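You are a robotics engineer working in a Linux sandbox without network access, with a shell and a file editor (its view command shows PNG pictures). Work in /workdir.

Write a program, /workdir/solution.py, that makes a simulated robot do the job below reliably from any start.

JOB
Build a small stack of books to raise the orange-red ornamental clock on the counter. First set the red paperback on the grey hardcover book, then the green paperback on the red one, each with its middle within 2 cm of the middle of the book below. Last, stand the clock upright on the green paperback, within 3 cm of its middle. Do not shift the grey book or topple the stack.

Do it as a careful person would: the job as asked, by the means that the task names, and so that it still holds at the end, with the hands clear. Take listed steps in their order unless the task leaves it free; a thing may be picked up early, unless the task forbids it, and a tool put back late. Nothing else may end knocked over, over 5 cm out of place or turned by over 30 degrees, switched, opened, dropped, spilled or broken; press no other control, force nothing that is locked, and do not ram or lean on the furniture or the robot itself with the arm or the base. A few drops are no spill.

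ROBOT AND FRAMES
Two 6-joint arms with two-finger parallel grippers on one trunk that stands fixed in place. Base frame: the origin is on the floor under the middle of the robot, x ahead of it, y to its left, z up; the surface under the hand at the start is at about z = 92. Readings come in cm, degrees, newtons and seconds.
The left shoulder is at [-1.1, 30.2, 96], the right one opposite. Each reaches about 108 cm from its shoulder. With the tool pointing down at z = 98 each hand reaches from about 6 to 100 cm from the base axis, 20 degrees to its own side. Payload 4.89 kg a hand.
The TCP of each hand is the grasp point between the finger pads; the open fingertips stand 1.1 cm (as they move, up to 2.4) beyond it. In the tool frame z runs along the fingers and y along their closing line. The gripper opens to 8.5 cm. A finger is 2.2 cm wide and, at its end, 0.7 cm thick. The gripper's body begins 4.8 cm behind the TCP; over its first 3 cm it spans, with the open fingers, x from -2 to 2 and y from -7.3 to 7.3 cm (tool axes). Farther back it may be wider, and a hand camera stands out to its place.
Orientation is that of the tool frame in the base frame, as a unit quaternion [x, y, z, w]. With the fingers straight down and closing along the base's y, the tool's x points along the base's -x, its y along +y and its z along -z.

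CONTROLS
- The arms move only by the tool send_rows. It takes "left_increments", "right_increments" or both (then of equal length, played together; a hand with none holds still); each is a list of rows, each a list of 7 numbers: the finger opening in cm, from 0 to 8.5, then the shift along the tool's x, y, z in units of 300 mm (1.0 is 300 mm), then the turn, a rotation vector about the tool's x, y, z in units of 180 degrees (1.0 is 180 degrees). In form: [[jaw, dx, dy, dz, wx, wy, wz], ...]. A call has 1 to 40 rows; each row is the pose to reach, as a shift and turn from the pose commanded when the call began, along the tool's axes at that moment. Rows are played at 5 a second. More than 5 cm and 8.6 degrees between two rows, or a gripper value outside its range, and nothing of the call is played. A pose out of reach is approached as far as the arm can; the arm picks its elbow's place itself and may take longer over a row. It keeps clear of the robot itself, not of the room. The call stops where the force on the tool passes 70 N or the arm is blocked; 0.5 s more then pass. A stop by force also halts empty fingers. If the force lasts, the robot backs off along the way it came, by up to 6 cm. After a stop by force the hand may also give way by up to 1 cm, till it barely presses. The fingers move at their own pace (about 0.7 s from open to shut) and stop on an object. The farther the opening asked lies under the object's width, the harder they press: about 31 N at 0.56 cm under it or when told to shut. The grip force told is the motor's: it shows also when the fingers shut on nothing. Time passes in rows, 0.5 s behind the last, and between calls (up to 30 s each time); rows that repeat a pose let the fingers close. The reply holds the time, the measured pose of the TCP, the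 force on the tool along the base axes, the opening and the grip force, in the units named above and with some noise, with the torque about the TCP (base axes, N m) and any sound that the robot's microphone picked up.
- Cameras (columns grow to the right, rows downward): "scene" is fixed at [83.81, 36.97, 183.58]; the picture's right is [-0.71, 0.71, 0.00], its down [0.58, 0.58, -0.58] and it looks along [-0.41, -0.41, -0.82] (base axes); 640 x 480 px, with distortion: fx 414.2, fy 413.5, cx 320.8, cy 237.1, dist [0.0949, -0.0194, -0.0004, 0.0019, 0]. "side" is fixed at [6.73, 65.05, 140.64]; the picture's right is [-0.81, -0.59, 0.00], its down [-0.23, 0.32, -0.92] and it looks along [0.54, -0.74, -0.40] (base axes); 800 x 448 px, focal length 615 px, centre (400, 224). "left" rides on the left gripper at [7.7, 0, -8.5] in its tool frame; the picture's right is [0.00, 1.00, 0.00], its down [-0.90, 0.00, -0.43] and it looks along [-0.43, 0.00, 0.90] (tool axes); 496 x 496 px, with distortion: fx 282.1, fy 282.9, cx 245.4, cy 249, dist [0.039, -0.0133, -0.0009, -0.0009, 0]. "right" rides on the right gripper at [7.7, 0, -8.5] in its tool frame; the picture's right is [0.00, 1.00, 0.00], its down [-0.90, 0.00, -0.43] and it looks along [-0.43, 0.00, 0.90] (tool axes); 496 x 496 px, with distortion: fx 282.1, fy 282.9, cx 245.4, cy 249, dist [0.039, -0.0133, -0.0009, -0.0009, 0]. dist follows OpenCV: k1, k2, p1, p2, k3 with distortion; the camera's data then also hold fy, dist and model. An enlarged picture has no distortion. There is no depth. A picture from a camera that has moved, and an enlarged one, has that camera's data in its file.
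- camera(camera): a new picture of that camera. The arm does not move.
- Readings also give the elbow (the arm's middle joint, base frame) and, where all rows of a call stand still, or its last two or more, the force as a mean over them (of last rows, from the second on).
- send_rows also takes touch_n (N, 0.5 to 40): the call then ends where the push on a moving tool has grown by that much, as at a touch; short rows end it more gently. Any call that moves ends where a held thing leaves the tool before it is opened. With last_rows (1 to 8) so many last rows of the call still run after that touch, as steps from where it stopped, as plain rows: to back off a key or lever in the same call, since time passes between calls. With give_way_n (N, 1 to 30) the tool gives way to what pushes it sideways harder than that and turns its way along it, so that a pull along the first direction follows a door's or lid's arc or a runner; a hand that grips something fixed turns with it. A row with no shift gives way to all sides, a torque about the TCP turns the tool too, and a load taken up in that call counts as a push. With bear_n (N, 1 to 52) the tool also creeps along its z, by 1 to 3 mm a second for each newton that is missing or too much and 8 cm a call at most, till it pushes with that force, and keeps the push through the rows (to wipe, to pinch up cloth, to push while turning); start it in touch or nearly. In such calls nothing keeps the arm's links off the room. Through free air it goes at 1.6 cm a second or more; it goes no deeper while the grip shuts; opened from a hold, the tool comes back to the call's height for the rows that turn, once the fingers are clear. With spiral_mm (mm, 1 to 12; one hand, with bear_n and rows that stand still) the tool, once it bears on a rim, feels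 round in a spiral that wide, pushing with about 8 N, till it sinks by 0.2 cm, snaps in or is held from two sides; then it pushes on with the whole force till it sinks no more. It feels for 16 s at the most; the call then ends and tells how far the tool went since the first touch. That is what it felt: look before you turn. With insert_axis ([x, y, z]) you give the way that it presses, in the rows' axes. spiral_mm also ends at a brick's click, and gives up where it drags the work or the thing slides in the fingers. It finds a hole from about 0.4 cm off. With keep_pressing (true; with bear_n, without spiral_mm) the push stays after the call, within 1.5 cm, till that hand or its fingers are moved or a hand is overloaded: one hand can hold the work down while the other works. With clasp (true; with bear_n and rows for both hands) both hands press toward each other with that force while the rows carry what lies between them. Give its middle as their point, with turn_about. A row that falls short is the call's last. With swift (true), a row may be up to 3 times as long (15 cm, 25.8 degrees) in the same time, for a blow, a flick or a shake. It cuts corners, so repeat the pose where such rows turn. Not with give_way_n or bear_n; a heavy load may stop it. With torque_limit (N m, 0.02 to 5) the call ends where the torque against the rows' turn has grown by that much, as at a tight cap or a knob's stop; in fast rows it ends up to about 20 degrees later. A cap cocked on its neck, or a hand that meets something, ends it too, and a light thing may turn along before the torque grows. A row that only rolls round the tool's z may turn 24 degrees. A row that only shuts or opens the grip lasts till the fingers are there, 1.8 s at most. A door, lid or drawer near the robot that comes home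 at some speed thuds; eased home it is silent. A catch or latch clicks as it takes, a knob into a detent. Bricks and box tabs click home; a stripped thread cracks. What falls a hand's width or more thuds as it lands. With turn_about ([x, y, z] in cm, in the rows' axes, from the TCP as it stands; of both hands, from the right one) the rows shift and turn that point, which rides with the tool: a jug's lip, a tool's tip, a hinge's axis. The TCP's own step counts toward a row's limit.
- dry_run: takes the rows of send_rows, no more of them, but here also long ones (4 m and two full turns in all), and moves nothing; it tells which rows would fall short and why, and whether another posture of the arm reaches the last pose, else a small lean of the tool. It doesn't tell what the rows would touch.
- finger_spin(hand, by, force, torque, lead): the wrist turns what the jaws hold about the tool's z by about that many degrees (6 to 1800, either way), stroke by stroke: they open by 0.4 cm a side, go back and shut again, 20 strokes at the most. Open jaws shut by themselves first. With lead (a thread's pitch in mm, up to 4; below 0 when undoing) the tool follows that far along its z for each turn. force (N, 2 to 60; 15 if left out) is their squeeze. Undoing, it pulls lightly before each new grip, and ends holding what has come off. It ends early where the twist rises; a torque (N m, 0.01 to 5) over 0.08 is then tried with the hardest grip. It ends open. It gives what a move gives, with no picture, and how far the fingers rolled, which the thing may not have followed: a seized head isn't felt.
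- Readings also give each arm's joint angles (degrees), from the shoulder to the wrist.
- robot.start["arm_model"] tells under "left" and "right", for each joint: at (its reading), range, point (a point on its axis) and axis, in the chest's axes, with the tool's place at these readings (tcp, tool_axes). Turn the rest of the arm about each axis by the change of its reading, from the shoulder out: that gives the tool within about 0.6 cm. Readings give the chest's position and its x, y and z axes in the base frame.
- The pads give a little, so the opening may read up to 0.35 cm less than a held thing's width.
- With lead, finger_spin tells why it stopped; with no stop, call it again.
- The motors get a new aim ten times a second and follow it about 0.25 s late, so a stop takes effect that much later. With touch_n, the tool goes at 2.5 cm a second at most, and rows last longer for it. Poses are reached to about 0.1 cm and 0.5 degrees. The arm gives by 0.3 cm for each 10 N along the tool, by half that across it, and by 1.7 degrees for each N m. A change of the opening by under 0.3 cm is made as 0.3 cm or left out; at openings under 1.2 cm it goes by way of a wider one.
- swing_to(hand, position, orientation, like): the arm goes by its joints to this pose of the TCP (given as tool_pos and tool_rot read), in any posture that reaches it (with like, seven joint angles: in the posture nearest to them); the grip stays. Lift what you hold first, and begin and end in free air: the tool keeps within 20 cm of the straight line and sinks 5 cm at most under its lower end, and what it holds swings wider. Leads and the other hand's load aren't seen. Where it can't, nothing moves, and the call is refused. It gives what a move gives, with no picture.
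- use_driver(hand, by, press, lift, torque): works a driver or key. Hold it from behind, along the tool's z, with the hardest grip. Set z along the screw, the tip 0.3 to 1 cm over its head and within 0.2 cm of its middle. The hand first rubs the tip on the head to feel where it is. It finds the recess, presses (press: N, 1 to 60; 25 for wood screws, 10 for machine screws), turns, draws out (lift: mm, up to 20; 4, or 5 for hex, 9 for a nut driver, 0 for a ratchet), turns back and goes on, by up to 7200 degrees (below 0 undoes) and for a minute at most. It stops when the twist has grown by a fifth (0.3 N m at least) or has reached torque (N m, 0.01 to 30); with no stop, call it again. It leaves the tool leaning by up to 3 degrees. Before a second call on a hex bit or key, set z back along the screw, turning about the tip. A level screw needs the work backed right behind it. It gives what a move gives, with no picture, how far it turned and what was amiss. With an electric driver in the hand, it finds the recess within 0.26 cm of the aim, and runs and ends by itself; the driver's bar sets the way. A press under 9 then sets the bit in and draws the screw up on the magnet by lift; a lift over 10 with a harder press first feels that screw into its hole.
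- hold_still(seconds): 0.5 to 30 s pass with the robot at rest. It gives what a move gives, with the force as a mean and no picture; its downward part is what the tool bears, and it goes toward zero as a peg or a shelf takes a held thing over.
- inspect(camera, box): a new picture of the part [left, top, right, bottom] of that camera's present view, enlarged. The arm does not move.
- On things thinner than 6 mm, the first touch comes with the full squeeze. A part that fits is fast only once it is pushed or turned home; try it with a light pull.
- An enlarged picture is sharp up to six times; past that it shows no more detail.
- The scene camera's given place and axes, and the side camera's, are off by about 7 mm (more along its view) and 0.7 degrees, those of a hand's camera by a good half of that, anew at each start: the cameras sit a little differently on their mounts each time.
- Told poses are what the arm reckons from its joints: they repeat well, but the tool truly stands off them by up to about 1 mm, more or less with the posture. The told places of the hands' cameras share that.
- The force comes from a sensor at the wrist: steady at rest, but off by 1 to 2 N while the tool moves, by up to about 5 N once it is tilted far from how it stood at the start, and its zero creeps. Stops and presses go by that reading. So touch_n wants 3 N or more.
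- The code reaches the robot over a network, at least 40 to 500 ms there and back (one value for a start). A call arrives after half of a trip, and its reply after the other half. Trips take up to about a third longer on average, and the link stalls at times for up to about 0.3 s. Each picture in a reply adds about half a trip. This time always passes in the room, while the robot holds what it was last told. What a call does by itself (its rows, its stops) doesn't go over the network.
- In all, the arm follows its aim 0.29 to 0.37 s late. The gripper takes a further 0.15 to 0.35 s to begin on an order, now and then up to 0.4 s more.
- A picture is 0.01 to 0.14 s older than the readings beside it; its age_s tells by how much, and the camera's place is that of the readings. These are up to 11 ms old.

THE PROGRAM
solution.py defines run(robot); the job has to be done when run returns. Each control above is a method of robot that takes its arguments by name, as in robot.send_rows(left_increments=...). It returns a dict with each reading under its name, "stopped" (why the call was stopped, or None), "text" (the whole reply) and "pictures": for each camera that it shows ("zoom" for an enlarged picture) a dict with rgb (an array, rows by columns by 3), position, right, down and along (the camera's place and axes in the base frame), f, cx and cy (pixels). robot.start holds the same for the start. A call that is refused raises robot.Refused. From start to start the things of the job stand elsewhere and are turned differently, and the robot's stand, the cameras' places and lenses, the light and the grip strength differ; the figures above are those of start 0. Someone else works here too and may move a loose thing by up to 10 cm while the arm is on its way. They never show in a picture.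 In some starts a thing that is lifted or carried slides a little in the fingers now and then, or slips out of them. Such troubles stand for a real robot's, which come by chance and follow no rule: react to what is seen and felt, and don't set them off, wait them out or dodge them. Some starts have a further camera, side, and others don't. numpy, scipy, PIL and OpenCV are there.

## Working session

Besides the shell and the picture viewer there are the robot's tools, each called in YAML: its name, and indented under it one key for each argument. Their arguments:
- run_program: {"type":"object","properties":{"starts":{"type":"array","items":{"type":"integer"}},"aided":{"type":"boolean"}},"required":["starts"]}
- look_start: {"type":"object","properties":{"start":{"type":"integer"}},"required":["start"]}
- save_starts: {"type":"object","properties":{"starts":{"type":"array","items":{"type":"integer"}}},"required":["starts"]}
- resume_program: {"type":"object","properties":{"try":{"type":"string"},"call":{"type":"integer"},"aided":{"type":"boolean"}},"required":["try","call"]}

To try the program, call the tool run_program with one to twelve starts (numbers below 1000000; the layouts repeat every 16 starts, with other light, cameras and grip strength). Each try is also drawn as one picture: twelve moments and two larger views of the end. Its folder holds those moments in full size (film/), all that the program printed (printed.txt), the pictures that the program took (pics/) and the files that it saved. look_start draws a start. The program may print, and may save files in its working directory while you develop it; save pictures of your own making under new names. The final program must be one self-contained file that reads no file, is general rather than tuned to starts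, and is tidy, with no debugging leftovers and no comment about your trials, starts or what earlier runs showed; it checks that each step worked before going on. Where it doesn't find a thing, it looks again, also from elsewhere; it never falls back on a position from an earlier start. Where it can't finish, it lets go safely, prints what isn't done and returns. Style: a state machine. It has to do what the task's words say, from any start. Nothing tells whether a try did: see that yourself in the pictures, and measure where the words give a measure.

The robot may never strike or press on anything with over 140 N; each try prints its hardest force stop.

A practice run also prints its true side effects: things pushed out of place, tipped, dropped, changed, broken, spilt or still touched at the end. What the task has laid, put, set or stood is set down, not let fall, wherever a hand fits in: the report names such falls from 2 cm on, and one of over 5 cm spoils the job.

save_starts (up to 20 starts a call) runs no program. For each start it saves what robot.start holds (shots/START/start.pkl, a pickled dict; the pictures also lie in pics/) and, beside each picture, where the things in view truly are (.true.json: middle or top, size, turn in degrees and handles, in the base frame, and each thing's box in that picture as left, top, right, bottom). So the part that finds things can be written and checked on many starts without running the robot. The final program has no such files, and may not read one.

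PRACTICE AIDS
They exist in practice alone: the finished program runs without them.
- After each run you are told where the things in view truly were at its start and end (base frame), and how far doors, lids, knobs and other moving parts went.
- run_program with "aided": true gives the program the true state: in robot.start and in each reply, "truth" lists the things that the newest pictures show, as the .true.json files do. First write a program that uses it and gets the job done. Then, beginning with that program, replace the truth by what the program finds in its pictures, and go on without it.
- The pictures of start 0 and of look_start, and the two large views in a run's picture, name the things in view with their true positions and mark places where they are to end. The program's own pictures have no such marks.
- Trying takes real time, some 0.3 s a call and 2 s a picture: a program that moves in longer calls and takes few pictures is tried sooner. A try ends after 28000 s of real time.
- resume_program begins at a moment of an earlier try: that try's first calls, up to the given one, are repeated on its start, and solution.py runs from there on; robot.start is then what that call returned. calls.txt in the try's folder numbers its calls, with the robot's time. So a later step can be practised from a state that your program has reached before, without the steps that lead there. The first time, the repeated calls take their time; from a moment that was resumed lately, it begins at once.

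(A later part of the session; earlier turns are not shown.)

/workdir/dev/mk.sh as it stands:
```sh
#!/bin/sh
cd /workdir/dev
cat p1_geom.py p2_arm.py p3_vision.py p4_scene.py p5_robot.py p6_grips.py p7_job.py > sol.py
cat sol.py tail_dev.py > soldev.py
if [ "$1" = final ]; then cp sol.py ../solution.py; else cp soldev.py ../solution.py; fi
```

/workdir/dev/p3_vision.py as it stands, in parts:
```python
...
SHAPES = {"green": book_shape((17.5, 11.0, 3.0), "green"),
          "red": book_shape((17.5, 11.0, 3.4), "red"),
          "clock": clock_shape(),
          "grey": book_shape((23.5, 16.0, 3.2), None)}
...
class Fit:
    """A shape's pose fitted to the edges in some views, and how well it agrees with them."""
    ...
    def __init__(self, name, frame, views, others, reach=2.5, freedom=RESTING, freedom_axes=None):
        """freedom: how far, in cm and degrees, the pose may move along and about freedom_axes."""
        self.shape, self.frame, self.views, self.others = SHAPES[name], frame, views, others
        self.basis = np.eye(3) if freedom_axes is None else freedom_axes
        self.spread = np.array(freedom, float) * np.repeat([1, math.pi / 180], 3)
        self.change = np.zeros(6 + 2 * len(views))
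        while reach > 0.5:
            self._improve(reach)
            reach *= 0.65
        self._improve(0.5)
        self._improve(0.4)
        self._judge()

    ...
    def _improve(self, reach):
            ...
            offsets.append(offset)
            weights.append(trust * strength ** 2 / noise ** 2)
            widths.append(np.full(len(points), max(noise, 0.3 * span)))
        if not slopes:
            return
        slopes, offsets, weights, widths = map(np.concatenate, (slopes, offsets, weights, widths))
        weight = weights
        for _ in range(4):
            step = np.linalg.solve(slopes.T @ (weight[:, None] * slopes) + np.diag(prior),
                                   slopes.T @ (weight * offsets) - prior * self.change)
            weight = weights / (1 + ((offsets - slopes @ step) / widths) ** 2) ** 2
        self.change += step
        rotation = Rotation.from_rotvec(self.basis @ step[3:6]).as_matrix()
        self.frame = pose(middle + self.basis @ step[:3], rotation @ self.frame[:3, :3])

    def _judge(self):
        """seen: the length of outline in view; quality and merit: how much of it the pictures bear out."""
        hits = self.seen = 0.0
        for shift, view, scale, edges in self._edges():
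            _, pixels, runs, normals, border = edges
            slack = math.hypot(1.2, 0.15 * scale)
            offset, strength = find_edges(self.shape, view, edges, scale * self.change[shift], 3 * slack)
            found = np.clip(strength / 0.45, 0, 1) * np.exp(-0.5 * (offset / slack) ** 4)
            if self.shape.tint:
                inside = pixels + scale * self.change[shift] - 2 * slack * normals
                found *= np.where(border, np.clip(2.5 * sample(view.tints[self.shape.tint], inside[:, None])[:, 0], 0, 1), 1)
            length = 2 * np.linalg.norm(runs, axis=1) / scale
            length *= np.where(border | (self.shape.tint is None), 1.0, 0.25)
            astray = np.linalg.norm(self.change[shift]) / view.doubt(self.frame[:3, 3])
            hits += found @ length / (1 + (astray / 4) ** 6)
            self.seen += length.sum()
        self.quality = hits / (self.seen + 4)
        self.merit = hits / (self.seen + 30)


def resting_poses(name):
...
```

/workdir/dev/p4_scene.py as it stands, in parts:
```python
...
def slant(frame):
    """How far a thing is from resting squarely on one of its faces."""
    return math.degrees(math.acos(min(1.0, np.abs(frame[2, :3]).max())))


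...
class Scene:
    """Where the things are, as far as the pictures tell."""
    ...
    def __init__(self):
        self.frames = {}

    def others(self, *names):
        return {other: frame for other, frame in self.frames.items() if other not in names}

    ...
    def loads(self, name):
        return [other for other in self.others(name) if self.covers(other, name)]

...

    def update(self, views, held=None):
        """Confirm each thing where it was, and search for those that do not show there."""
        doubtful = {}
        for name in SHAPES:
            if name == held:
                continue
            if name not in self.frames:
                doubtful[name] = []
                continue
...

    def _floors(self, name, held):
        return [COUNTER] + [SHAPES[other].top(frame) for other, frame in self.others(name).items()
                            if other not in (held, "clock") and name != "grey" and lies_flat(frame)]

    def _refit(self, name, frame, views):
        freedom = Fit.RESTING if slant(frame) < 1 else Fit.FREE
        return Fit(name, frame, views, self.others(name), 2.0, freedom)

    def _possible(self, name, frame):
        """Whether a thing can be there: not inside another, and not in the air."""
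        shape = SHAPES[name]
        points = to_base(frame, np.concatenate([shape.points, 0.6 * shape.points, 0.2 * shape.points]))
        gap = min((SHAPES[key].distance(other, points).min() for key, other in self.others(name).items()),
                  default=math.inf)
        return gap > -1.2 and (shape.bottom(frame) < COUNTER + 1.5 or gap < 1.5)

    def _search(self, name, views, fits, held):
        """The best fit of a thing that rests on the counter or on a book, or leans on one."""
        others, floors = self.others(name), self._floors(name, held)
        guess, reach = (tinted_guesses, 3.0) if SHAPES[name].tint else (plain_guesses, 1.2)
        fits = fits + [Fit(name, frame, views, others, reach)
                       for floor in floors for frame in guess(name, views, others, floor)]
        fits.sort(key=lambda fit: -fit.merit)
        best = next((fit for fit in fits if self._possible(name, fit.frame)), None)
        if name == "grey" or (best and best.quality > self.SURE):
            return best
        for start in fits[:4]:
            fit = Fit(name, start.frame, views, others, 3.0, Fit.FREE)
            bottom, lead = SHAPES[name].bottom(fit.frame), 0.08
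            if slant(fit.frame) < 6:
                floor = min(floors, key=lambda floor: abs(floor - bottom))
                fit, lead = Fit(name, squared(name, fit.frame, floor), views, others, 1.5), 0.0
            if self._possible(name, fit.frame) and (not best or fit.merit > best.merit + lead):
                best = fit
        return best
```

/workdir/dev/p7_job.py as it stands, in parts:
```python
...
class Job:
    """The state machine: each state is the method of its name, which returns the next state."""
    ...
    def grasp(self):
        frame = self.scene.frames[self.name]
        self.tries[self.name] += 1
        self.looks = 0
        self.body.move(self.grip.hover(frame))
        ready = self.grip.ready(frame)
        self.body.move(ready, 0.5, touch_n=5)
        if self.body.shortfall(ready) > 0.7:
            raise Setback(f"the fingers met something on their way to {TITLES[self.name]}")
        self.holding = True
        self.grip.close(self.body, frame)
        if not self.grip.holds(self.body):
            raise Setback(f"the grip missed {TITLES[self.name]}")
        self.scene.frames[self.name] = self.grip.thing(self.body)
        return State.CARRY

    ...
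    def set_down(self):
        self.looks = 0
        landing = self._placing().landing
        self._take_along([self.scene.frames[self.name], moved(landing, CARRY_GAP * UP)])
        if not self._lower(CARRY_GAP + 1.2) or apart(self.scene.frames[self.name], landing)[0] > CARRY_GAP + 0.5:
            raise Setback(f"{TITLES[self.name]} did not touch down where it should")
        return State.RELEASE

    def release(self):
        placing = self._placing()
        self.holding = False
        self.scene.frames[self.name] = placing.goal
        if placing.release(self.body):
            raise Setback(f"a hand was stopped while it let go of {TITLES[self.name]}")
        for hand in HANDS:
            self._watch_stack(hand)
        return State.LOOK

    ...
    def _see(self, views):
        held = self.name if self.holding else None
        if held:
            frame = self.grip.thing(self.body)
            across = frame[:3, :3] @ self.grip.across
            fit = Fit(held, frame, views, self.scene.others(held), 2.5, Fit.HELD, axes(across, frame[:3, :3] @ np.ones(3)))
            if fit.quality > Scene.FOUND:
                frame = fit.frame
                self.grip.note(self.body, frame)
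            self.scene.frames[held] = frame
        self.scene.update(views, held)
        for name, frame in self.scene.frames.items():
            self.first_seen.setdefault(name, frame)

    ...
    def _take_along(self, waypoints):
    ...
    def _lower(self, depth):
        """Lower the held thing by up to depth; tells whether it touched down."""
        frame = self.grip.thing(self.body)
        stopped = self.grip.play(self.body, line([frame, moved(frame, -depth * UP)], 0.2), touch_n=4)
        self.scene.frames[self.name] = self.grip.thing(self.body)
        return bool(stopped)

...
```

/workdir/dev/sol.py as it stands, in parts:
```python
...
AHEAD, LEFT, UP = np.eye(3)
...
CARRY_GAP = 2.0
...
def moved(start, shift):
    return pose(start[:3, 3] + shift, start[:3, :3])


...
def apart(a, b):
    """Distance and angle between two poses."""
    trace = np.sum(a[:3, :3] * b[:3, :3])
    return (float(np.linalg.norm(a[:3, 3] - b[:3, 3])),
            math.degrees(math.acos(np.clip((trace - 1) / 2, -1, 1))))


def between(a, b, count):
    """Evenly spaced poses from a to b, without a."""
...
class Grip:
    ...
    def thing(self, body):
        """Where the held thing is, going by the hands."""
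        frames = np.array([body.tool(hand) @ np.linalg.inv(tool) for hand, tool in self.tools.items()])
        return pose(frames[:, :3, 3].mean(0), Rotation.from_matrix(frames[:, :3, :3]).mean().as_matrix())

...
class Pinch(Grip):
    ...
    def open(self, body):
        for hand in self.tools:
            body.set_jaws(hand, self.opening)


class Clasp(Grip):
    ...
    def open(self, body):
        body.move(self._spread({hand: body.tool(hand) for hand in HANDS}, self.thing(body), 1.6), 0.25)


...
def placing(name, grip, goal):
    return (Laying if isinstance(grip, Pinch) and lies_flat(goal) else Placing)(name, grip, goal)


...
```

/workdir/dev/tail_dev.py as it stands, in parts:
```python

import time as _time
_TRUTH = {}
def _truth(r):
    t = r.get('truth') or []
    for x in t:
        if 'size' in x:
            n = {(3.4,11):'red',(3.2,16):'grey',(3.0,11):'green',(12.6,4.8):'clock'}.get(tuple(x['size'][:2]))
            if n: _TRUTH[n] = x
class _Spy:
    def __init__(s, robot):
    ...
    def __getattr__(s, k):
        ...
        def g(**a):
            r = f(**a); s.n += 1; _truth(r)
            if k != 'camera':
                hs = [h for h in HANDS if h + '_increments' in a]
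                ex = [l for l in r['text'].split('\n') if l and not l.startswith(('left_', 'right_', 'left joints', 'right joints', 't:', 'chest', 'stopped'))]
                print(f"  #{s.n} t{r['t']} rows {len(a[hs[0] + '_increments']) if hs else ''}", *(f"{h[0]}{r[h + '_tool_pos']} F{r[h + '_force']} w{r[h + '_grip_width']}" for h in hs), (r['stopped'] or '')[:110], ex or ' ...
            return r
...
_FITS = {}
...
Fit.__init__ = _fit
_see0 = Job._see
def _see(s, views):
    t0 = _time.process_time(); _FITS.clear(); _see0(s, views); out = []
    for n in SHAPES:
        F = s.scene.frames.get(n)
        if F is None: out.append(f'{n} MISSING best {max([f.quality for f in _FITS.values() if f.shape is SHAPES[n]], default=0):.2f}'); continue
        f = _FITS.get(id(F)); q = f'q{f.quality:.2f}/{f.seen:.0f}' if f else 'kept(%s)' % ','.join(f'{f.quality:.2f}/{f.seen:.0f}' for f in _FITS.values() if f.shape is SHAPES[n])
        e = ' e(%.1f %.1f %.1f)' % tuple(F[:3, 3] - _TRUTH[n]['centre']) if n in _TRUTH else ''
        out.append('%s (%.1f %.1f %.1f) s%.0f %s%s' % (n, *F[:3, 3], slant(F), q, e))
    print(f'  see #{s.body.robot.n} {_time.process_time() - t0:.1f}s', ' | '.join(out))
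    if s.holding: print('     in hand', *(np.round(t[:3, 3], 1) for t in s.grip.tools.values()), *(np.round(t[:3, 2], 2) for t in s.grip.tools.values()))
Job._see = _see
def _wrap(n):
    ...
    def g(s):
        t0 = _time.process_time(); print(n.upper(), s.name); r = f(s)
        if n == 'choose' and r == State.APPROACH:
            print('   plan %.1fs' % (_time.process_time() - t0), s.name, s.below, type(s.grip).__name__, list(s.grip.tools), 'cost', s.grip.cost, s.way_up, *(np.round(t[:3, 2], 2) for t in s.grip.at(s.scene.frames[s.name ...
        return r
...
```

View /workdir/runs/010_start1/film.png

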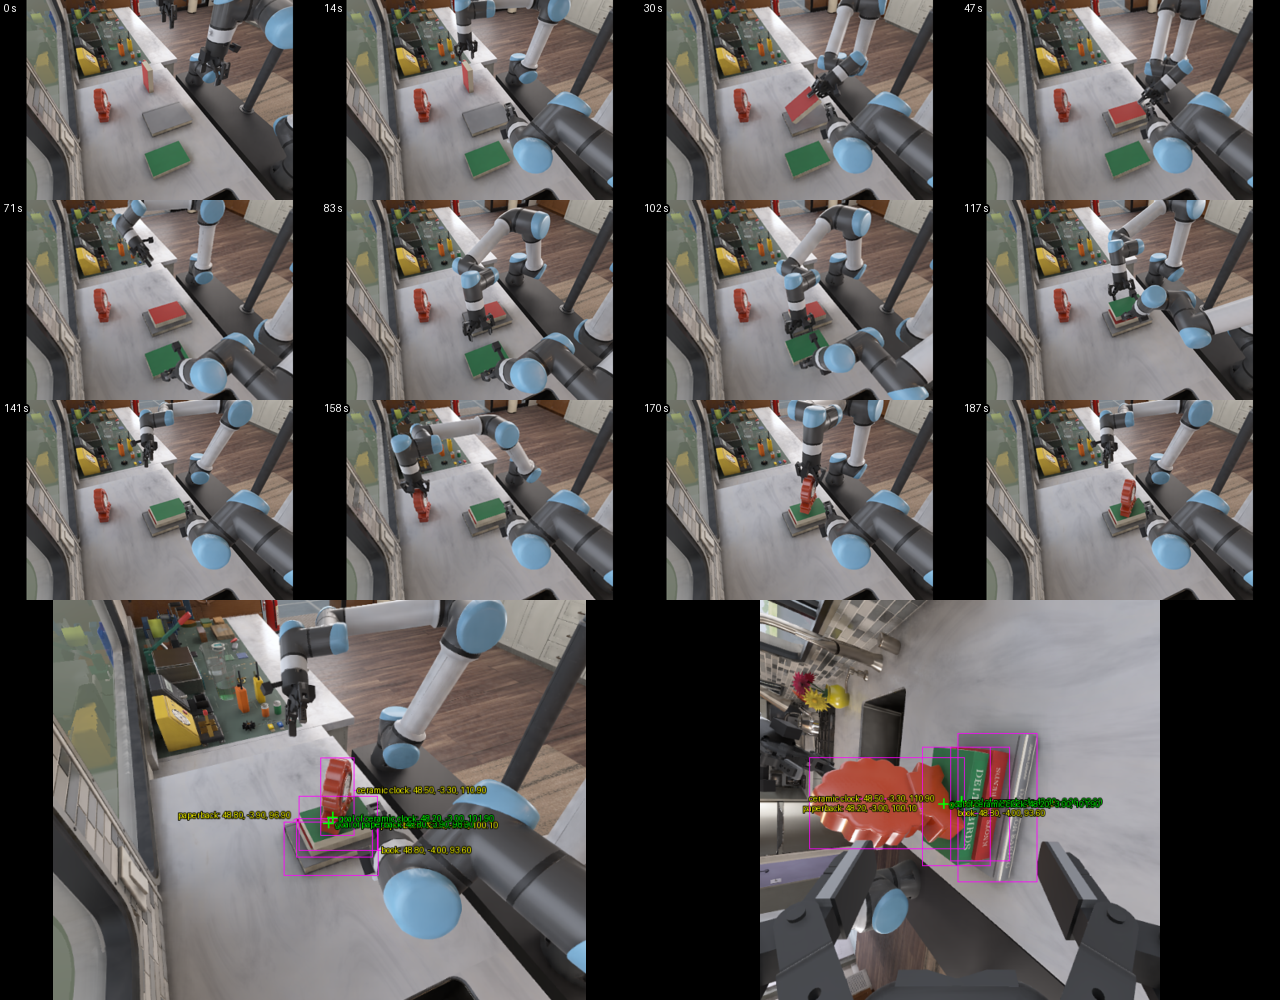

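```bash
cd /workdir/runs; cat 010_start1/printed.txt | cut -c1-250 | head -75; ls 010_start1
```

```text
  see #0 2.8s green (59.0 18.1 93.5) s0 q0.97/267 e(0.3 0.1 -0.0) | red (48.6 -34.1 100.8) s0 q0.96/205 e(0.1 0.1 0.1) | clock (78.9 -22.1 101.3) s0 q0.83/240 e(-0.6 -0.5 0.0) | grey (48.6 -3.7 93.6) s0 q0.87/628 e(-0.1 0.3 0.0)
CHOOSE None
   plan 0.7s red grey Pinch ['right'] cost 0.0 (180, -1) [-0. -0. -1.]
APPROACH red
  #1 t8.1 rows 17 l[48.99, 18.24, 116.76] F[-0.2, 0.4, 1.9] w8.51  
  #2 t13.8 rows 24 r[48.57, -34.13, 115.39] F[-0.1, -0.7, 1.0] w6.4  
  see #6 0.1s green (58.7 18.3 93.5) s0 q0.96/166 e(-0.0 0.3 -0.0) | red (48.7 -34.1 100.8) s0 q0.87/204 e(0.2 0.1 0.1) | clock (79.3 -21.1 101.3) s0 q0.81/193 e(-0.2 0.5 0.0) | grey (48.5 -4.5 93.6) s0 q0.87/404 e(-0.2 -0.5 -0.0)
GRASP red
  #7 t17.0 rows 1 r[48.69, -34.05, 115.42] F[-0.6, 0.4, 0.2] w6.44  
  #8 t21.1 rows 16 r[48.63, -34.18, 107.92] F[-0.2, 0.4, 0.7] w6.4  
  #9 t23.3 rows 3 r[48.63, -34.19, 107.93] F[0.0, 0.2, 0.6] w3.4  
CARRY red
  #10 t30.5 rows 30 r[45.26, -4.54, 108.24] F[-1.9, 2.6, -1.9] w3.4  
  see #14 0.1s green (58.6 18.2 93.5) s0 q0.93/121 e(-0.1 0.2 -0.0) | red (51.3 -4.6 104.0) s35 q0.89/208 e(0.3 -0.0 -0.1) | clock (78.8 -21.0 101.3) s0 q0.78/290 e(-0.7 0.6 0.0) | grey (48.7 -4.0 93.6) s0 q0.89/379 e(-0.0 0.0 -0.0)
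     in hand [7.4 0.1 0. ] [-1. -0. -0.]
SET_DOWN red
  #15 t33.6 rows 1 r[45.11, -3.77, 107.83] F[-1.0, 2.6, -0.9] w3.4  
  #16 t37.3 rows 17 r[45.16, -3.78, 105.63] F[-2.3, 2.5, 0.3] w3.4 stopped in row 15 (right hand): the force on the tool changed by as much as was asked; the commanded pose now  
RELEASE red
  #17 t39.5 rows 3 r[45.16, -3.79, 105.62] F[-2.6, 2.7, 1.2] w6.03  
  #18 t46.5 rows 30 r[38.75, -3.79, 100.9] F[-1.6, 2.1, 1.4] w6.03  
  #19 t48.5 rows 5 r[36.92, -3.81, 107.87] F[-1.8, 2.8, 0.9] w6.03  
  #20 t57.5 rows 40 r[45.42, -20.65, 108.94] F[0.9, -1.2, -1.0] w8.51  
  #21 t61.0 rows 12 r[49.14, -25.87, 116.78] F[-0.2, -1.0, -2.0] w8.51  
LOOK red
  see #25 0.1s green (58.6 18.3 93.5) s0 q0.97/225 e(-0.1 0.3 -0.0) | red (48.6 -4.0 96.9) s0 q0.94/274 e(-0.2 -0.1 -0.0) | clock (79.2 -21.0 101.3) s0 q0.81/191 e(-0.3 0.6 0.0) | grey (48.7 -3.9 93.6) s0 q0.93/460 e(-0.1 0.1 -0.0)
CHOOSE red
   plan 0.5s green red Clasp ['left', 'right'] cost 4.000006274362348 (180, 1) [ 0.   -0.5  -0.87] [-0.    0.34 -0.94]
APPROACH green
  #26 t70.6 rows 31 l[58.62, 26.55, 100.91] F[-1.1, 0.6, 0.3] w8.51  
  #27 t79.7 rows 40 r[59.26, 3.82, 106.57] F[0.4, -1.3, -0.3] w8.51  
  #28 t82.2 rows 8 r[58.59, 10.22, 101.03] F[-0.5, -0.6, -0.1] w8.51  
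  see #32 0.1s green (58.7 18.2 93.5) s0 q0.95/248 e(-0.0 0.2 -0.0) | red (48.2 -3.7 96.9) s0 q0.91/111 e(-0.6 0.2 -0.0) | clock (78.3 -21.2 101.3) s0 q0.79/143 e(-1.2 0.4 0.0) | grey (48.5 -3.8 93.6) s0 q0.90/248 e(-0.3 0.2 -0.0)
GRASP green
  #33 t85.3 rows 1 l[58.66, 26.29, 101.0] F[-0.1, 0.9, 0.4] w8.51 r[58.75, 10.05, 100.88] F[-0.9, -0.2, -0.4] w8.51  
  #34 t89.4 rows 15 l[58.65, 26.43, 93.94] F[-0.2, 1.0, 0.6] w8.51 r[58.66, 10.09, 93.95] F[0.1, -0.8, -0.3] w8.51  
  #35 t91.0 rows 3 l[58.65, 26.43, 93.94] F[-0.4, 1.1, 0.7] w8.51 r[58.65, 10.09, 93.95] F[0.4, -0.8, -0.3] w8.51  
  #36 t93.2 rows 6 l[58.7, 25.18, 93.95] F[0.4, 6.4, -0.9] w8.51 r[58.64, 11.33, 93.96] F[-0.5, -6.3, 0.0] w8.51  
  #37 t94.8 rows 3 l[58.76, 25.17, 93.95] F[0.4, 18.1, -0.7] w8.55 r[58.72, 11.37, 93.95] F[-0.9, -18.6, 0.2] w8.55  
  #38 t96.3 rows 3 l[58.78, 25.15, 94.04] F[1.4, 23.3, -0.4] w8.55 r[58.76, 11.37, 93.96] F[-2.4, -22.2, 0.7] w8.55  
  #39 t97.9 rows 3 l[58.77, 25.14, 94.01] F[1.0, 25.6, -0.3] w8.55 r[58.75, 11.37, 93.96] F[-0.9, -23.9, 0.5] w8.55  
CARRY green
  #40 t102.2 rows 16 l[56.88, 21.2, 97.77] F[1.6, 25.3, -0.2] w8.55 r[56.84, 7.41, 97.54] F[-1.6, -24.8, -2.6] w8.55  
  #41 t106.4 rows 16 l[54.7, 16.65, 102.54] F[-0.1, 24.3, -0.4] w8.55 r[54.66, 2.86, 102.53] F[-0.8, -24.1, -2.1] w8.55  
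  #42 t110.5 rows 16 l[51.63, 10.17, 104.04] F[1.3, 26.5, 0.4] w8.55 r[51.6, -3.6, 103.73] F[-1.1, -26.4, -2.8] w8.55  
  #43 t114.7 rows 16 l[48.56, 3.71, 103.95] F[0.7, 27.4, 0.3] w8.55 r[48.38, -10.07, 103.76] F[-0.5, -27.2, -2.6] w8.55  
  #44 t116.3 rows 3 l[48.37, 3.28, 103.15] F[1.6, 27.2, -0.2] w8.55 r[48.25, -10.51, 103.09] F[-1.2, -27.9, -2.3] w8.55  
  see #48 0.8s green (48.1 -3.7 102.6) s1 q0.95/125 e(-0.3 -0.1 -0.0) | red (47.9 -3.0 96.9) s0 q0.71/101 e(-0.9 0.9 -0.0) | clock (78.2 -21.2 101.3) s0 q0.81/141 e(-1.3 0.4 0.0) | grey (48.5 -4.4 93.6) s0 q0.87/284 e(-0.3 -0.4 -0.0)
     in hand [0.3 7.  0.6] [ 0.2 -6.8  0.5] [-0.01 -0.49 -0.87] [-0.01  0.34 -0.94]
SET_DOWN green
  #49 t120.3 rows 2 l[48.26, 3.9, 102.7] F[0.1, 27.4, -0.1] w8.55 r[48.09, -9.9, 102.6] F[-1.1, -27.8, -2.4] w8.55  
  #50 t123.7 rows 17 l[48.21, 3.93, 100.59] F[-0.1, 2.5, -0.2] w8.51 r[48.05, -9.93, 100.64] F[-0.3, -3.0, -1.1] w8.51 stopped in row 13 (right hand): the force on the tool changed by as much as was asked; the commanded pose now  
RELEASE green
  #51 t126.1 rows 7 l[48.22, 5.49, 100.65] F[-0.2, -0.1, 0.2] w8.51 r[48.02, -11.52, 100.69] F[0.1, -0.1, -0.7] w8.51  
  #52 t128.1 rows 5 l[48.22, 5.52, 107.62] F[-0.3, 0.6, 0.2] w8.51 r[48.0, -11.5, 107.68] F[-0.3, -0.5, -0.5] w8.51  
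  #53 t137.0 rows 39 l[48.87, 17.4, 116.81] F[-0.2, 1.0, 1.1] w8.51  
  #54 t140.8 rows 14 r[49.99, -26.31, 116.82] F[-0.8, 1.1, -0.8] w8.51  
LOOK green
  see #58 0.1s green (48.2 -3.0 100.1) s0 q0.97/215 e(-0.0 0.0 -0.0) | red (48.9 -3.7 96.9) s0 q0.71/90 e(0.1 0.2 -0.0) | clock (79.2 -21.1 101.3) s0 q0.79/139 e(-0.3 0.5 0.0) | grey (48.8 -4.0 93.6) s0 q0.91/427 e(0.0 -0.0 -0.0)
CHOOSE green
   plan 0.3s clock green Pinch ['right'] cost 0.0 (47, 1) [-0.  0. -1.]
APPROACH clock
  #59 t148.7 rows 23 r[79.25, -21.25, 115.06] F[-0.2, -0.4, 0.9] w7.84  
  see #63 0.1s green (48.1 -3.2 100.1) s0 q0.96/172 e(-0.1 -0.2 -0.0) | red (48.9 -3.7 96.9) s0 kept(0.32/122) e(0.1 0.2 -0.0) | clock (79.4 -21.4 101.3) s0 q0.77/260 e(-0.1 0.2 0.0) | grey (48.7 -3.8 93.6) s0 q0.95/325 e(-0.1 0.2 -0.0)
GRASP clock
  #64 t151.8 rows 1 r[79.44, -21.43, 115.18] F[-0.5, -0.4, 0.2] w7.84  
  #65 t156.0 rows 16 r[79.47, -21.39, 107.55] F[0.0, -0.1, 0.9] w7.84  
  #66 t158.2 rows 3 r[79.51, -21.42, 107.59] F[0.3, -1.0, -0.1] w5.03  
CARRY clock
  #67 t163.0 rows 18 r[62.57, -11.66, 116.63] F[-0.1, -0.8, -3.9] w5.03  
  see #71 0.1s green (48.4 -3.1 100.1) s0 q0.96/251 e(0.2 -0.1 -0.0) | red (48.9 -3.7 96.9) s0 kept(0.41/128) e(0.1 0.2 -0.0) | clock (62.5 -11.7 110.4) s1 q0.74/188 e(-0.2 0.3 0.1) | grey (49.0 -3.6 93.6) s0 q0.87/402 e(0.2 0.4 -0.0)
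     in hand [ 6.2 -0.   0.1] [-1.    0.02 -0.02]
CARRY clock
  #72 t169.4 rows 17 r[48.26, -3.0, 119.49] F[0.6, -0.3, -3.5] w5.03  
  see #76 0.1s green (48.3 -3.1 100.1) s0 q0.95/205 e(0.1 -0.1 -0.0) | red (48.9 -3.7 96.9) s0 kept(0.48/90) e(0.1 0.2 -0.0) | clock (48.4 -3.1 113.4) s0 q0.67/201 e(0.0 0.3 0.2) | grey (48.8 -3.8 93.6) s0 q0.93/361 e(-0.0 0.2 -0.0)
calls.txt
film
film.png
pics
printed.txt
solution.py
```

```bash
cd /workdir/dev
python3 - <<'E'
s=open('p3_vision.py').read()
s=s.replace("""            step = np.linalg.solve(slopes.T @ (weight[:, None] * slopes) + np.diag(prior),
                                   slopes.T @ (weight * offsets) - prior * self.change)
""","""            spread = np.linalg.inv(slopes.T @ (weight[:, None] * slopes) + np.diag(prior))
            step = spread @ (slopes.T @ (weight * offsets) - prior * self.change)
""")
s=s.replace("        self.change += step\n","        self.change += step\n        self.doubt = math.sqrt(spread[0, 0] + spread[1, 1])\n")
s=s.replace("        self.change = np.zeros(6 + 2 * len(views))\n","        self.change, self.doubt = np.zeros(6 + 2 * len(views)), 10.0\n")
s=s.replace("        self.merit = hits / (self.seen + 30)\n","        self.merit = hits / (self.seen + 30)\n        self.doubt /= max(self.quality, 0.1) ** 2\n")
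open('p3_vision.py','w').write(s)
s=open('p4_scene.py').read()
a=s.index("    def update(self"); b=s.index("    def _floors(")
s=s[:a]+'''    def put(self, name, frame):
        """Note where a thing should be after the robot has handled it."""
        self.frames[name], self.doubts[name] = frame, 10.0

    def update(self, views, held=None):
        """Confirm each thing where it was, from the top down, and search for those that are missing."""
        for name in sorted(self.others(held), key=lambda name: -self.frames[name][2, 3]):
            freedom = Fit.RESTING if slant(self.frames[name]) < 1 else Fit.FREE
            fit = Fit(name, self.frames[name], views, self.others(name), 2.0, freedom)
            covered = any(load != held for load in self.loads(name))
            if fit.seen < 20 or (covered and fit.quality < self.FOUND):
                continue
            if not covered and fit.quality < self.SURE:
                fit = self._search(name, views, [fit], held)
            if fit:
                self._accept(name, fit)
            else:
                del self.frames[name]
        while True:
            found = {}
            for name in SHAPES:
                fit = None if name in self.frames else self._search(name, views, [], held)
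                if fit and fit.quality > self.SURE:
                    self._accept(name, fit)
                elif fit:
                    found[name] = fit
            found = {name: fit for name, fit in found.items() if self._possible(name, fit.frame)}
            if not found:
                return
            self._accept(*max(found.items(), key=lambda item: item[1].merit))

    def _accept(self, name, fit):
        """Take a fit; where it agrees with the pose so far, weigh the two by their doubts."""
        frame, doubt = fit.frame, fit.doubt
        if name in self.frames:
            distance, rotation = apart(self.frames[name], frame)
            if distance < 2.5 * math.hypot(doubt, self.doubts[name]) and rotation < 6:
                share = round(20 * self.doubts[name] ** 3 / (self.doubts[name] ** 3 + doubt ** 3))
                frame = between(self.frames[name], frame, 20)[share - 1] if share else self.frames[name]
                doubt = min(doubt, self.doubts[name])
        self.frames[name], self.doubts[name] = frame, doubt

'''+s[b:]
a=s.index("    def _refit("); b=s.index("    def _possible(")
s=s[:a]+s[b:]
s=s.replace("        self.frames = {}\n","        self.frames, self.doubts = {}, {}\n")
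s=s.replace('''        if name == "grey" or (best and best.quality > self.SURE):
            return best
        for start in fits[:4]:''','''        for start in [] if name == "grey" or (best and best.quality > self.SURE) else fits[:4]:''')
s=s.replace('''                best = fit
        return best''','''                best = fit
        return best if best and best.quality > self.FOUND else None''')
s=s.replace('or leans on one."""','or leans on one; or None."""')
open('p4_scene.py','w').write(s)
s=open('p7_job.py').read()
s=s.replace("self.scene.frames[self.name] = self.grip.thing(self.body)","self.scene.put(self.name, self.grip.thing(self.body))")
s=s.replace("self.scene.frames[self.name] = placing.goal","self.scene.put(self.name, placing.goal)")
s=s.replace("self.scene.frames[held] = frame","self.scene.put(held, frame)")
s=s.replace("""        self._take_along([self.scene.frames[self.name], moved(landing, CARRY_GAP * UP)])
        if not self._lower(CARRY_GAP + 1.2) or apart(self.scene.frames[self.name], landing)[0] > CARRY_GAP + 0.5:
""","""        self._take_along([self.scene.frames[self.name], moved(landing, CARRY_GAP * UP), moved(landing, 1.2 * UP)])
        if not self._lower(2.8):
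""")
open('p7_job.py','w').write(s)
s=open('tail_dev.py').read()
s=s.replace("import time as _time\n","import time as _time\n_LOG = []\ndef _log(*a):\n    open('log.txt', 'a').write(' '.join(map(str, a)) + '\\n')\n_print = print\ndef print(*a):\n    _log(*a); _print(*a)\n")
s=s.replace('                print(f"  #','                _log(f"  #').replace("    print(f'  see","    _log(f'  see").replace("print('     in hand'","_log('     in hand'").replace("print(n.upper()","_log(n.upper()").replace("print('   plan","_log('   plan")
s=s.replace("_see0 = Job._see\n","_acc0 = Scene._accept\n_ACC = {}\ndef _acc(s, name, fit):\n    _ACC[name] = fit; _acc0(s, name, fit)\nScene._accept = _acc\n_see0 = Job._see\n")
s=s.replace("_FITS.clear(); _see0","_FITS.clear(); _ACC.clear(); _see0").replace("f = _FITS.get(id(F)); q = f'q{f.quality:.2f}/{f.seen:.0f}'","f = _ACC.get(n) or _FITS.get(id(F)); q = f'q{f.quality:.2f}/{f.seen:.0f} d{f.doubt:.2f}'")
open('tail_dev.py','w').write(s)
E
./mk.sh; python3 mock.py 0 | tail -4
```

```text
done: the red paperback is on the grey hardcover, 0.0 cm from its middle
done: the green paperback is on the red paperback, 0.0 cm from its middle
done: the clock is on the green paperback, 0.0 cm from its middle
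0 rows 537 calls 43 2.4s
```

run_program:
  starts: [0,2,3,4,5,7]
  aided: true

```text
start 0: the program ran to its end; ended at 179 s after 90 calls; force stops 0; side effects: none; picture: runs/011_start0/film.png
truly, at the start (base frame, cm): paperback middle [54.1, -36.5, 100.7], turned 0.0 degrees; book middle [48.8, 1.0, 93.6], turned -180.0 degrees; paperback middle [58.7, 23.0, 93.5], turned 178.0 degrees; ceramic clock middle [73.0, -18.9, 101.3], turned -108.0 degrees; detergent drawer middle [31.6, 12.6, 78.8], slid to 0.0 (shut 0.0, open 15.0)
truly, at the end (base frame, cm): paperback middle [49.0, 0.8, 96.9], turned 70.0 degrees; book middle [48.8, 1.0, 93.6], turned 116.0 degrees; paperback middle [49.0, 0.9, 100.1], turned 95.0 degrees; ceramic clock middle [49.0, 0.7, 110.9], turned -133.0 degrees; wash temperature dial middle [25.6, -17.1, 81.9], turned to -60.0 degrees (shut -60.0, open 60.0); detergent drawer middle [31.6, 12.6, 78.8], slid to 0.0 (shut 0.0, open 15.0)
truly, parts that move: detergent drawer slides from 0 (shut) to 150 (open) mm: 0 at the start, 0 to 0 on the way, 0 at the end; tester plus contact arm turns from 0 (shut) to 100 (open) degrees: 100 at the start, 100 to 100 on the way, 100 at the end; washer power button slides from 0 (shut) to 3 (open) mm: -0 at the start, -0 to -0 on the way, -0 at the end; washer delay button slides from 0 (shut) to 3 (open) mm: -0 at the start, -0 to -0 on the way, -0 at the end; galley faucet lever turns from 0 (shut) to 45 (open) degrees: 0 at the start, 0 to 0 on the way, 0 at the end; galley light switch turns from -6 (shut) to 6 (open) degrees: 6 at the start, 6 to 6 on the way, 6 at the end; wash temperature dial turns from -60 (shut) to 60 (open) degrees: -60 at the start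, -60 to -60 on the way, -60 at the end; washer start button slides from 0 (shut) to 3 (open) mm: -0 at the start, -0 to -0 on the way, -0 at the end
done: the red paperback is on the grey hardcover, 0.4 cm from its middle
done: the green paperback is on the red paperback, 0.2 cm from its middle
done: the clock is on the green paperback, 0.2 cm from its middle

start 2: the program ran to its end; ended at 162 s after 84 calls; force stops 0; side effects: none; picture: runs/011_start2/film.png
truly, at the start (base frame, cm): paperback middle [56.2, -29.5, 100.7], turned 0.0 degrees; book middle [48.8, -4.0, 93.6], turned -180.0 degrees; paperback middle [58.7, 18.0, 93.5], turned 178.0 degrees; ceramic clock middle [65.1, -24.6, 101.3], turned -108.0 degrees
truly, at the end (base frame, cm): paperback middle [49.6, -3.8, 96.9], turned -37.0 degrees; book middle [48.8, -4.0, 93.6], turned -169.0 degrees; paperback middle [49.8, -3.8, 100.1], turned 136.0 degrees; ceramic clock middle [50.2, -4.0, 110.9], turned -132.0 degrees; detergent drawer middle [31.6, 7.6, 78.8], slid to 0.0 (shut 0.0, open 15.0)
truly, parts that move: detergent drawer slides from 0 (shut) to 150 (open) mm: 0 at the start, 0 to 0 on the way, 0 at the end; galley faucet lever turns from 0 (shut) to 45 (open) degrees: 0 at the start, 0 to 0 on the way, 0 at the end; galley light switch turns from -6 (shut) to 6 (open) degrees: 6 at the start, 6 to 6 on the way, 6 at the end
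done: the red paperback is on the grey hardcover, 0.9 cm from its middle
done: the green paperback is on the red paperback, 0.4 cm from its middle
done: the clock is on the green paperback, 0.3 cm from its middle

start 3: the program ran to its end; ended at 212 s after 116 calls; force stops 0; side effects: none; picture: runs/011_start3/film.png
truly, at the start (base frame, cm): paperback middle [55.6, -37.9, 100.7], turned 0.0 degrees; book middle [48.8, -4.0, 93.6], turned -180.0 degrees; paperback middle [58.7, 18.0, 93.5], turned 178.0 degrees; ceramic clock middle [86.2, -14.2, 101.3], turned -108.0 degrees
truly, at the end (base frame, cm): paperback middle [49.7, -4.4, 96.9], turned -123.0 degrees; book middle [48.8, -4.0, 93.6], turned 115.0 degrees; paperback middle [49.2, -4.5, 100.1], turned 63.0 degrees; ceramic clock middle [49.2, -4.8, 110.9], turned -133.0 degrees; wash temperature dial middle [25.6, -22.1, 81.9], turned to -60.0 degrees (shut -60.0, open 60.0); detergent drawer middle [31.6, 7.6, 78.8], slid to 0.0 (shut 0.0, open 15.0)
truly, parts that move: detergent drawer slides from 0 (shut) to 150 (open) mm: 0 at the start, 0 to 0 on the way, 0 at the end; wash program dial turns from 0 (shut) to 260 (open) degrees: 0 at the start, 0 to 0 on the way, 0 at the end; wash temperature dial turns from -60 (shut) to 60 (open) degrees: -60 at the start, -60 to -60 on the way, -60 at the end; washer power button slides from 0 (shut) to 3 (open) mm: -0 at the start, -0 to -0 on the way, -0 at the end; washer delay button slides from 0 (shut) to 3 (open) mm: -0 at the start, -0 to -0 on the way, -0 at the end; washer start button slides from 0 (shut) to 3 (open) mm: -0 at the start, -0 to -0 on the way, -0 at the end; galley light switch turns from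 -6 (shut) to 6 (open) degrees: 6 at the start, 6 to 6 on the way, 6 at the end; galley faucet lever turns from 0 (shut) to 45 (open) degrees: 0 at the start, 0 to 0 on the way, 0 at the end
done: the red paperback is on the grey hardcover, 1.0 cm from its middle
done: the green paperback is on the red paperback, 0.7 cm from its middle
done: the clock is on the green paperback, 0.3 cm from its middle

start 4: the program ran to its end; ended at 232 s after 137 calls; force stops 0; side effects: none; picture: runs/011_start4/film.png
truly, at the start (base frame, cm): paperback middle [44.8, -20.0, 100.7], turned 0.0 degrees; book middle [63.8, 6.0, 93.6], turned -180.0 degrees; paperback middle [73.7, 28.0, 93.5], turned 178.0 degrees; ceramic clock middle [92.2, -30.4, 101.3], turned -108.0 degrees; wash temperature dial middle [40.6, -12.1, 81.9], turned to -60.0 degrees (shut -60.0, open 60.0)
truly, at the end (base frame, cm): paperback middle [64.2, 6.1, 96.9], turned 34.0 degrees; book middle [63.8, 6.0, 93.6], turned -146.0 degrees; paperback middle [78.1, 20.9, 93.5], turned -76.0 degrees; ceramic clock middle [92.2, -30.4, 101.3], turned -108.0 degrees; galley light switch middle [108.3, 14.5, 111.5], turned to 6.0 degrees (shut -6.0, open 6.0)
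truly, parts that move: wash temperature dial turns from -60 (shut) to 60 (open) degrees: -60 at the start, -60 to -60 on the way, -60 at the end; detergent drawer slides from 0 (shut) to 150 (open) mm: 0 at the start, 0 to 0 on the way, 0 at the end; wash program dial turns from 0 (shut) to 260 (open) degrees: 0 at the start, 0 to 0 on the way, 0 at the end; washer start button slides from 0 (shut) to 3 (open) mm: -0 at the start, -0 to -0 on the way, -0 at the end; washer power button slides from 0 (shut) to 3 (open) mm: -0 at the start, -0 to -0 on the way, -0 at the end; washer delay button slides from 0 (shut) to 3 (open) mm: -0 at the start, -0 to -0 on the way, -0 at the end; washer extra rinse button slides from 0 (shut) to 3 (open) mm: -0 at the start, -0 to -0 on the way, -0 at the end; galley faucet lever turns from 0 (shut) to 45 (open) degrees: 0 at the start, 0 to 0 on the way, 0 at the end
CHOOSE: no grip on the green paperback is in reach and clear
CHOOSE: no grip on the green paperback is in reach and clear
CHOOSE: no grip on the green paperback is in reach and clear
CHOOSE: no grip on the green paperback is in reach and clear
CHOOSE: no grip on the green paperback is in reach and clear
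CHOOSE: no grip on the green paperback is in reach and clear
CHOOSE: no grip on the green paperback is in reach and clear
CHOOSE: no grip on the green paperback is in reach and clear
CHOOSE: no grip on the green paperback is in reach and clear
CHOOSE: no grip on the green paperback is in reach and clear
APPROACH: there is no clear way for the hands
APPROACH: there is no clear way for the hands
done: the red paperback is on the grey hardcover, 2.0 cm from its middle
not done: the green paperback is not on the middle of the red paperback
not done: the clock is not on the middle of the green paperback

start 5: the program ran to its end; ended at 178 s after 90 calls; force stops 0; side effects: none; picture: runs/011_start5/film.png
truly, at the start (base frame, cm): paperback middle [41.5, -36.6, 100.7], turned 0.0 degrees; book middle [48.8, 1.0, 93.6], turned -180.0 degrees; paperback middle [58.7, 23.0, 93.5], turned 178.0 degrees; ceramic clock middle [89.5, -26.2, 101.3], turned -108.0 degrees
truly, at the end (base frame, cm): paperback middle [49.2, 0.9, 96.9], turned 80.0 degrees; book middle [48.8, 1.0, 93.6], turned -143.0 degrees; paperback middle [49.4, 1.1, 100.1], turned -99.0 degrees; ceramic clock middle [49.5, 1.5, 110.9], turned -133.0 degrees; wash temperature dial middle [25.6, -17.1, 81.9], turned to -60.0 degrees (shut -60.0, open 60.0)
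truly, parts that move: detergent drawer slides from 0 (shut) to 150 (open) mm: 0 at the start, 0 to 0 on the way, 0 at the end; wash program dial turns from 0 (shut) to 260 (open) degrees: 0 at the start, 0 to 0 on the way, 0 at the end; wash temperature dial turns from -60 (shut) to 60 (open) degrees: -60 at the start, -60 to -60 on the way, -60 at the end; washer start button slides from 0 (shut) to 3 (open) mm: -0 at the start, -0 to -0 on the way, -0 at the end; galley faucet lever turns from 0 (shut) to 45 (open) degrees: 0 at the start, 0 to 0 on the way, 0 at the end; galley light switch turns from -6 (shut) to 6 (open) degrees: 6 at the start, 6 to 6 on the way, 6 at the end
done: the red paperback is on the grey hardcover, 0.4 cm from its middle
done: the green paperback is on the red paperback, 0.2 cm from its middle
done: the clock is on the green paperback, 0.1 cm from its middle

start 7: the program ran to its end; ended at 189 s after 84 calls; force stops 0; side effects: none; picture: runs/011_start7/film.png
truly, at the start (base frame, cm): paperback middle [37.2, -39.0, 100.7], turned 0.0 degrees; book middle [48.8, -4.0, 93.6], turned -180.0 degrees; paperback middle [58.7, 18.0, 93.5], turned 178.0 degrees; ceramic clock middle [59.2, -28.6, 101.3], turned -108.0 degrees
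truly, at the end (base frame, cm): paperback middle [49.4, -4.0, 96.9], turned -47.0 degrees; book middle [48.8, -4.0, 93.6], turned 155.0 degrees; paperback middle [50.0, -4.1, 100.1], turned 131.0 degrees; ceramic clock middle [50.8, -4.7, 110.9], turned -131.0 degrees
truly, parts that move: detergent drawer slides from 0 (shut) to 150 (open) mm: 0 at the start, 0 to 0 on the way, 0 at the end; wash program dial turns from 0 (shut) to 260 (open) degrees: 0 at the start, 0 to 0 on the way, 0 at the end; wash temperature dial turns from -60 (shut) to 60 (open) degrees: -60 at the start, -60 to -60 on the way, -60 at the end; washer soak button slides from 0 (shut) to 3 (open) mm: -0 at the start, -0 to -0 on the way, -0 at the end; galley faucet lever turns from 0 (shut) to 45 (open) degrees: 0 at the start, 0 to 0 on the way, 0 at the end; galley light switch turns from -6 (shut) to 6 (open) degrees: 6 at the start, 6 to 6 on the way, 6 at the end
done: the red paperback is on the grey hardcover, 0.3 cm from its middle
done: the green paperback is on the red paperback, 0.8 cm from its middle
done: the clock is on the green paperback, 0.7 cm from its middle
```

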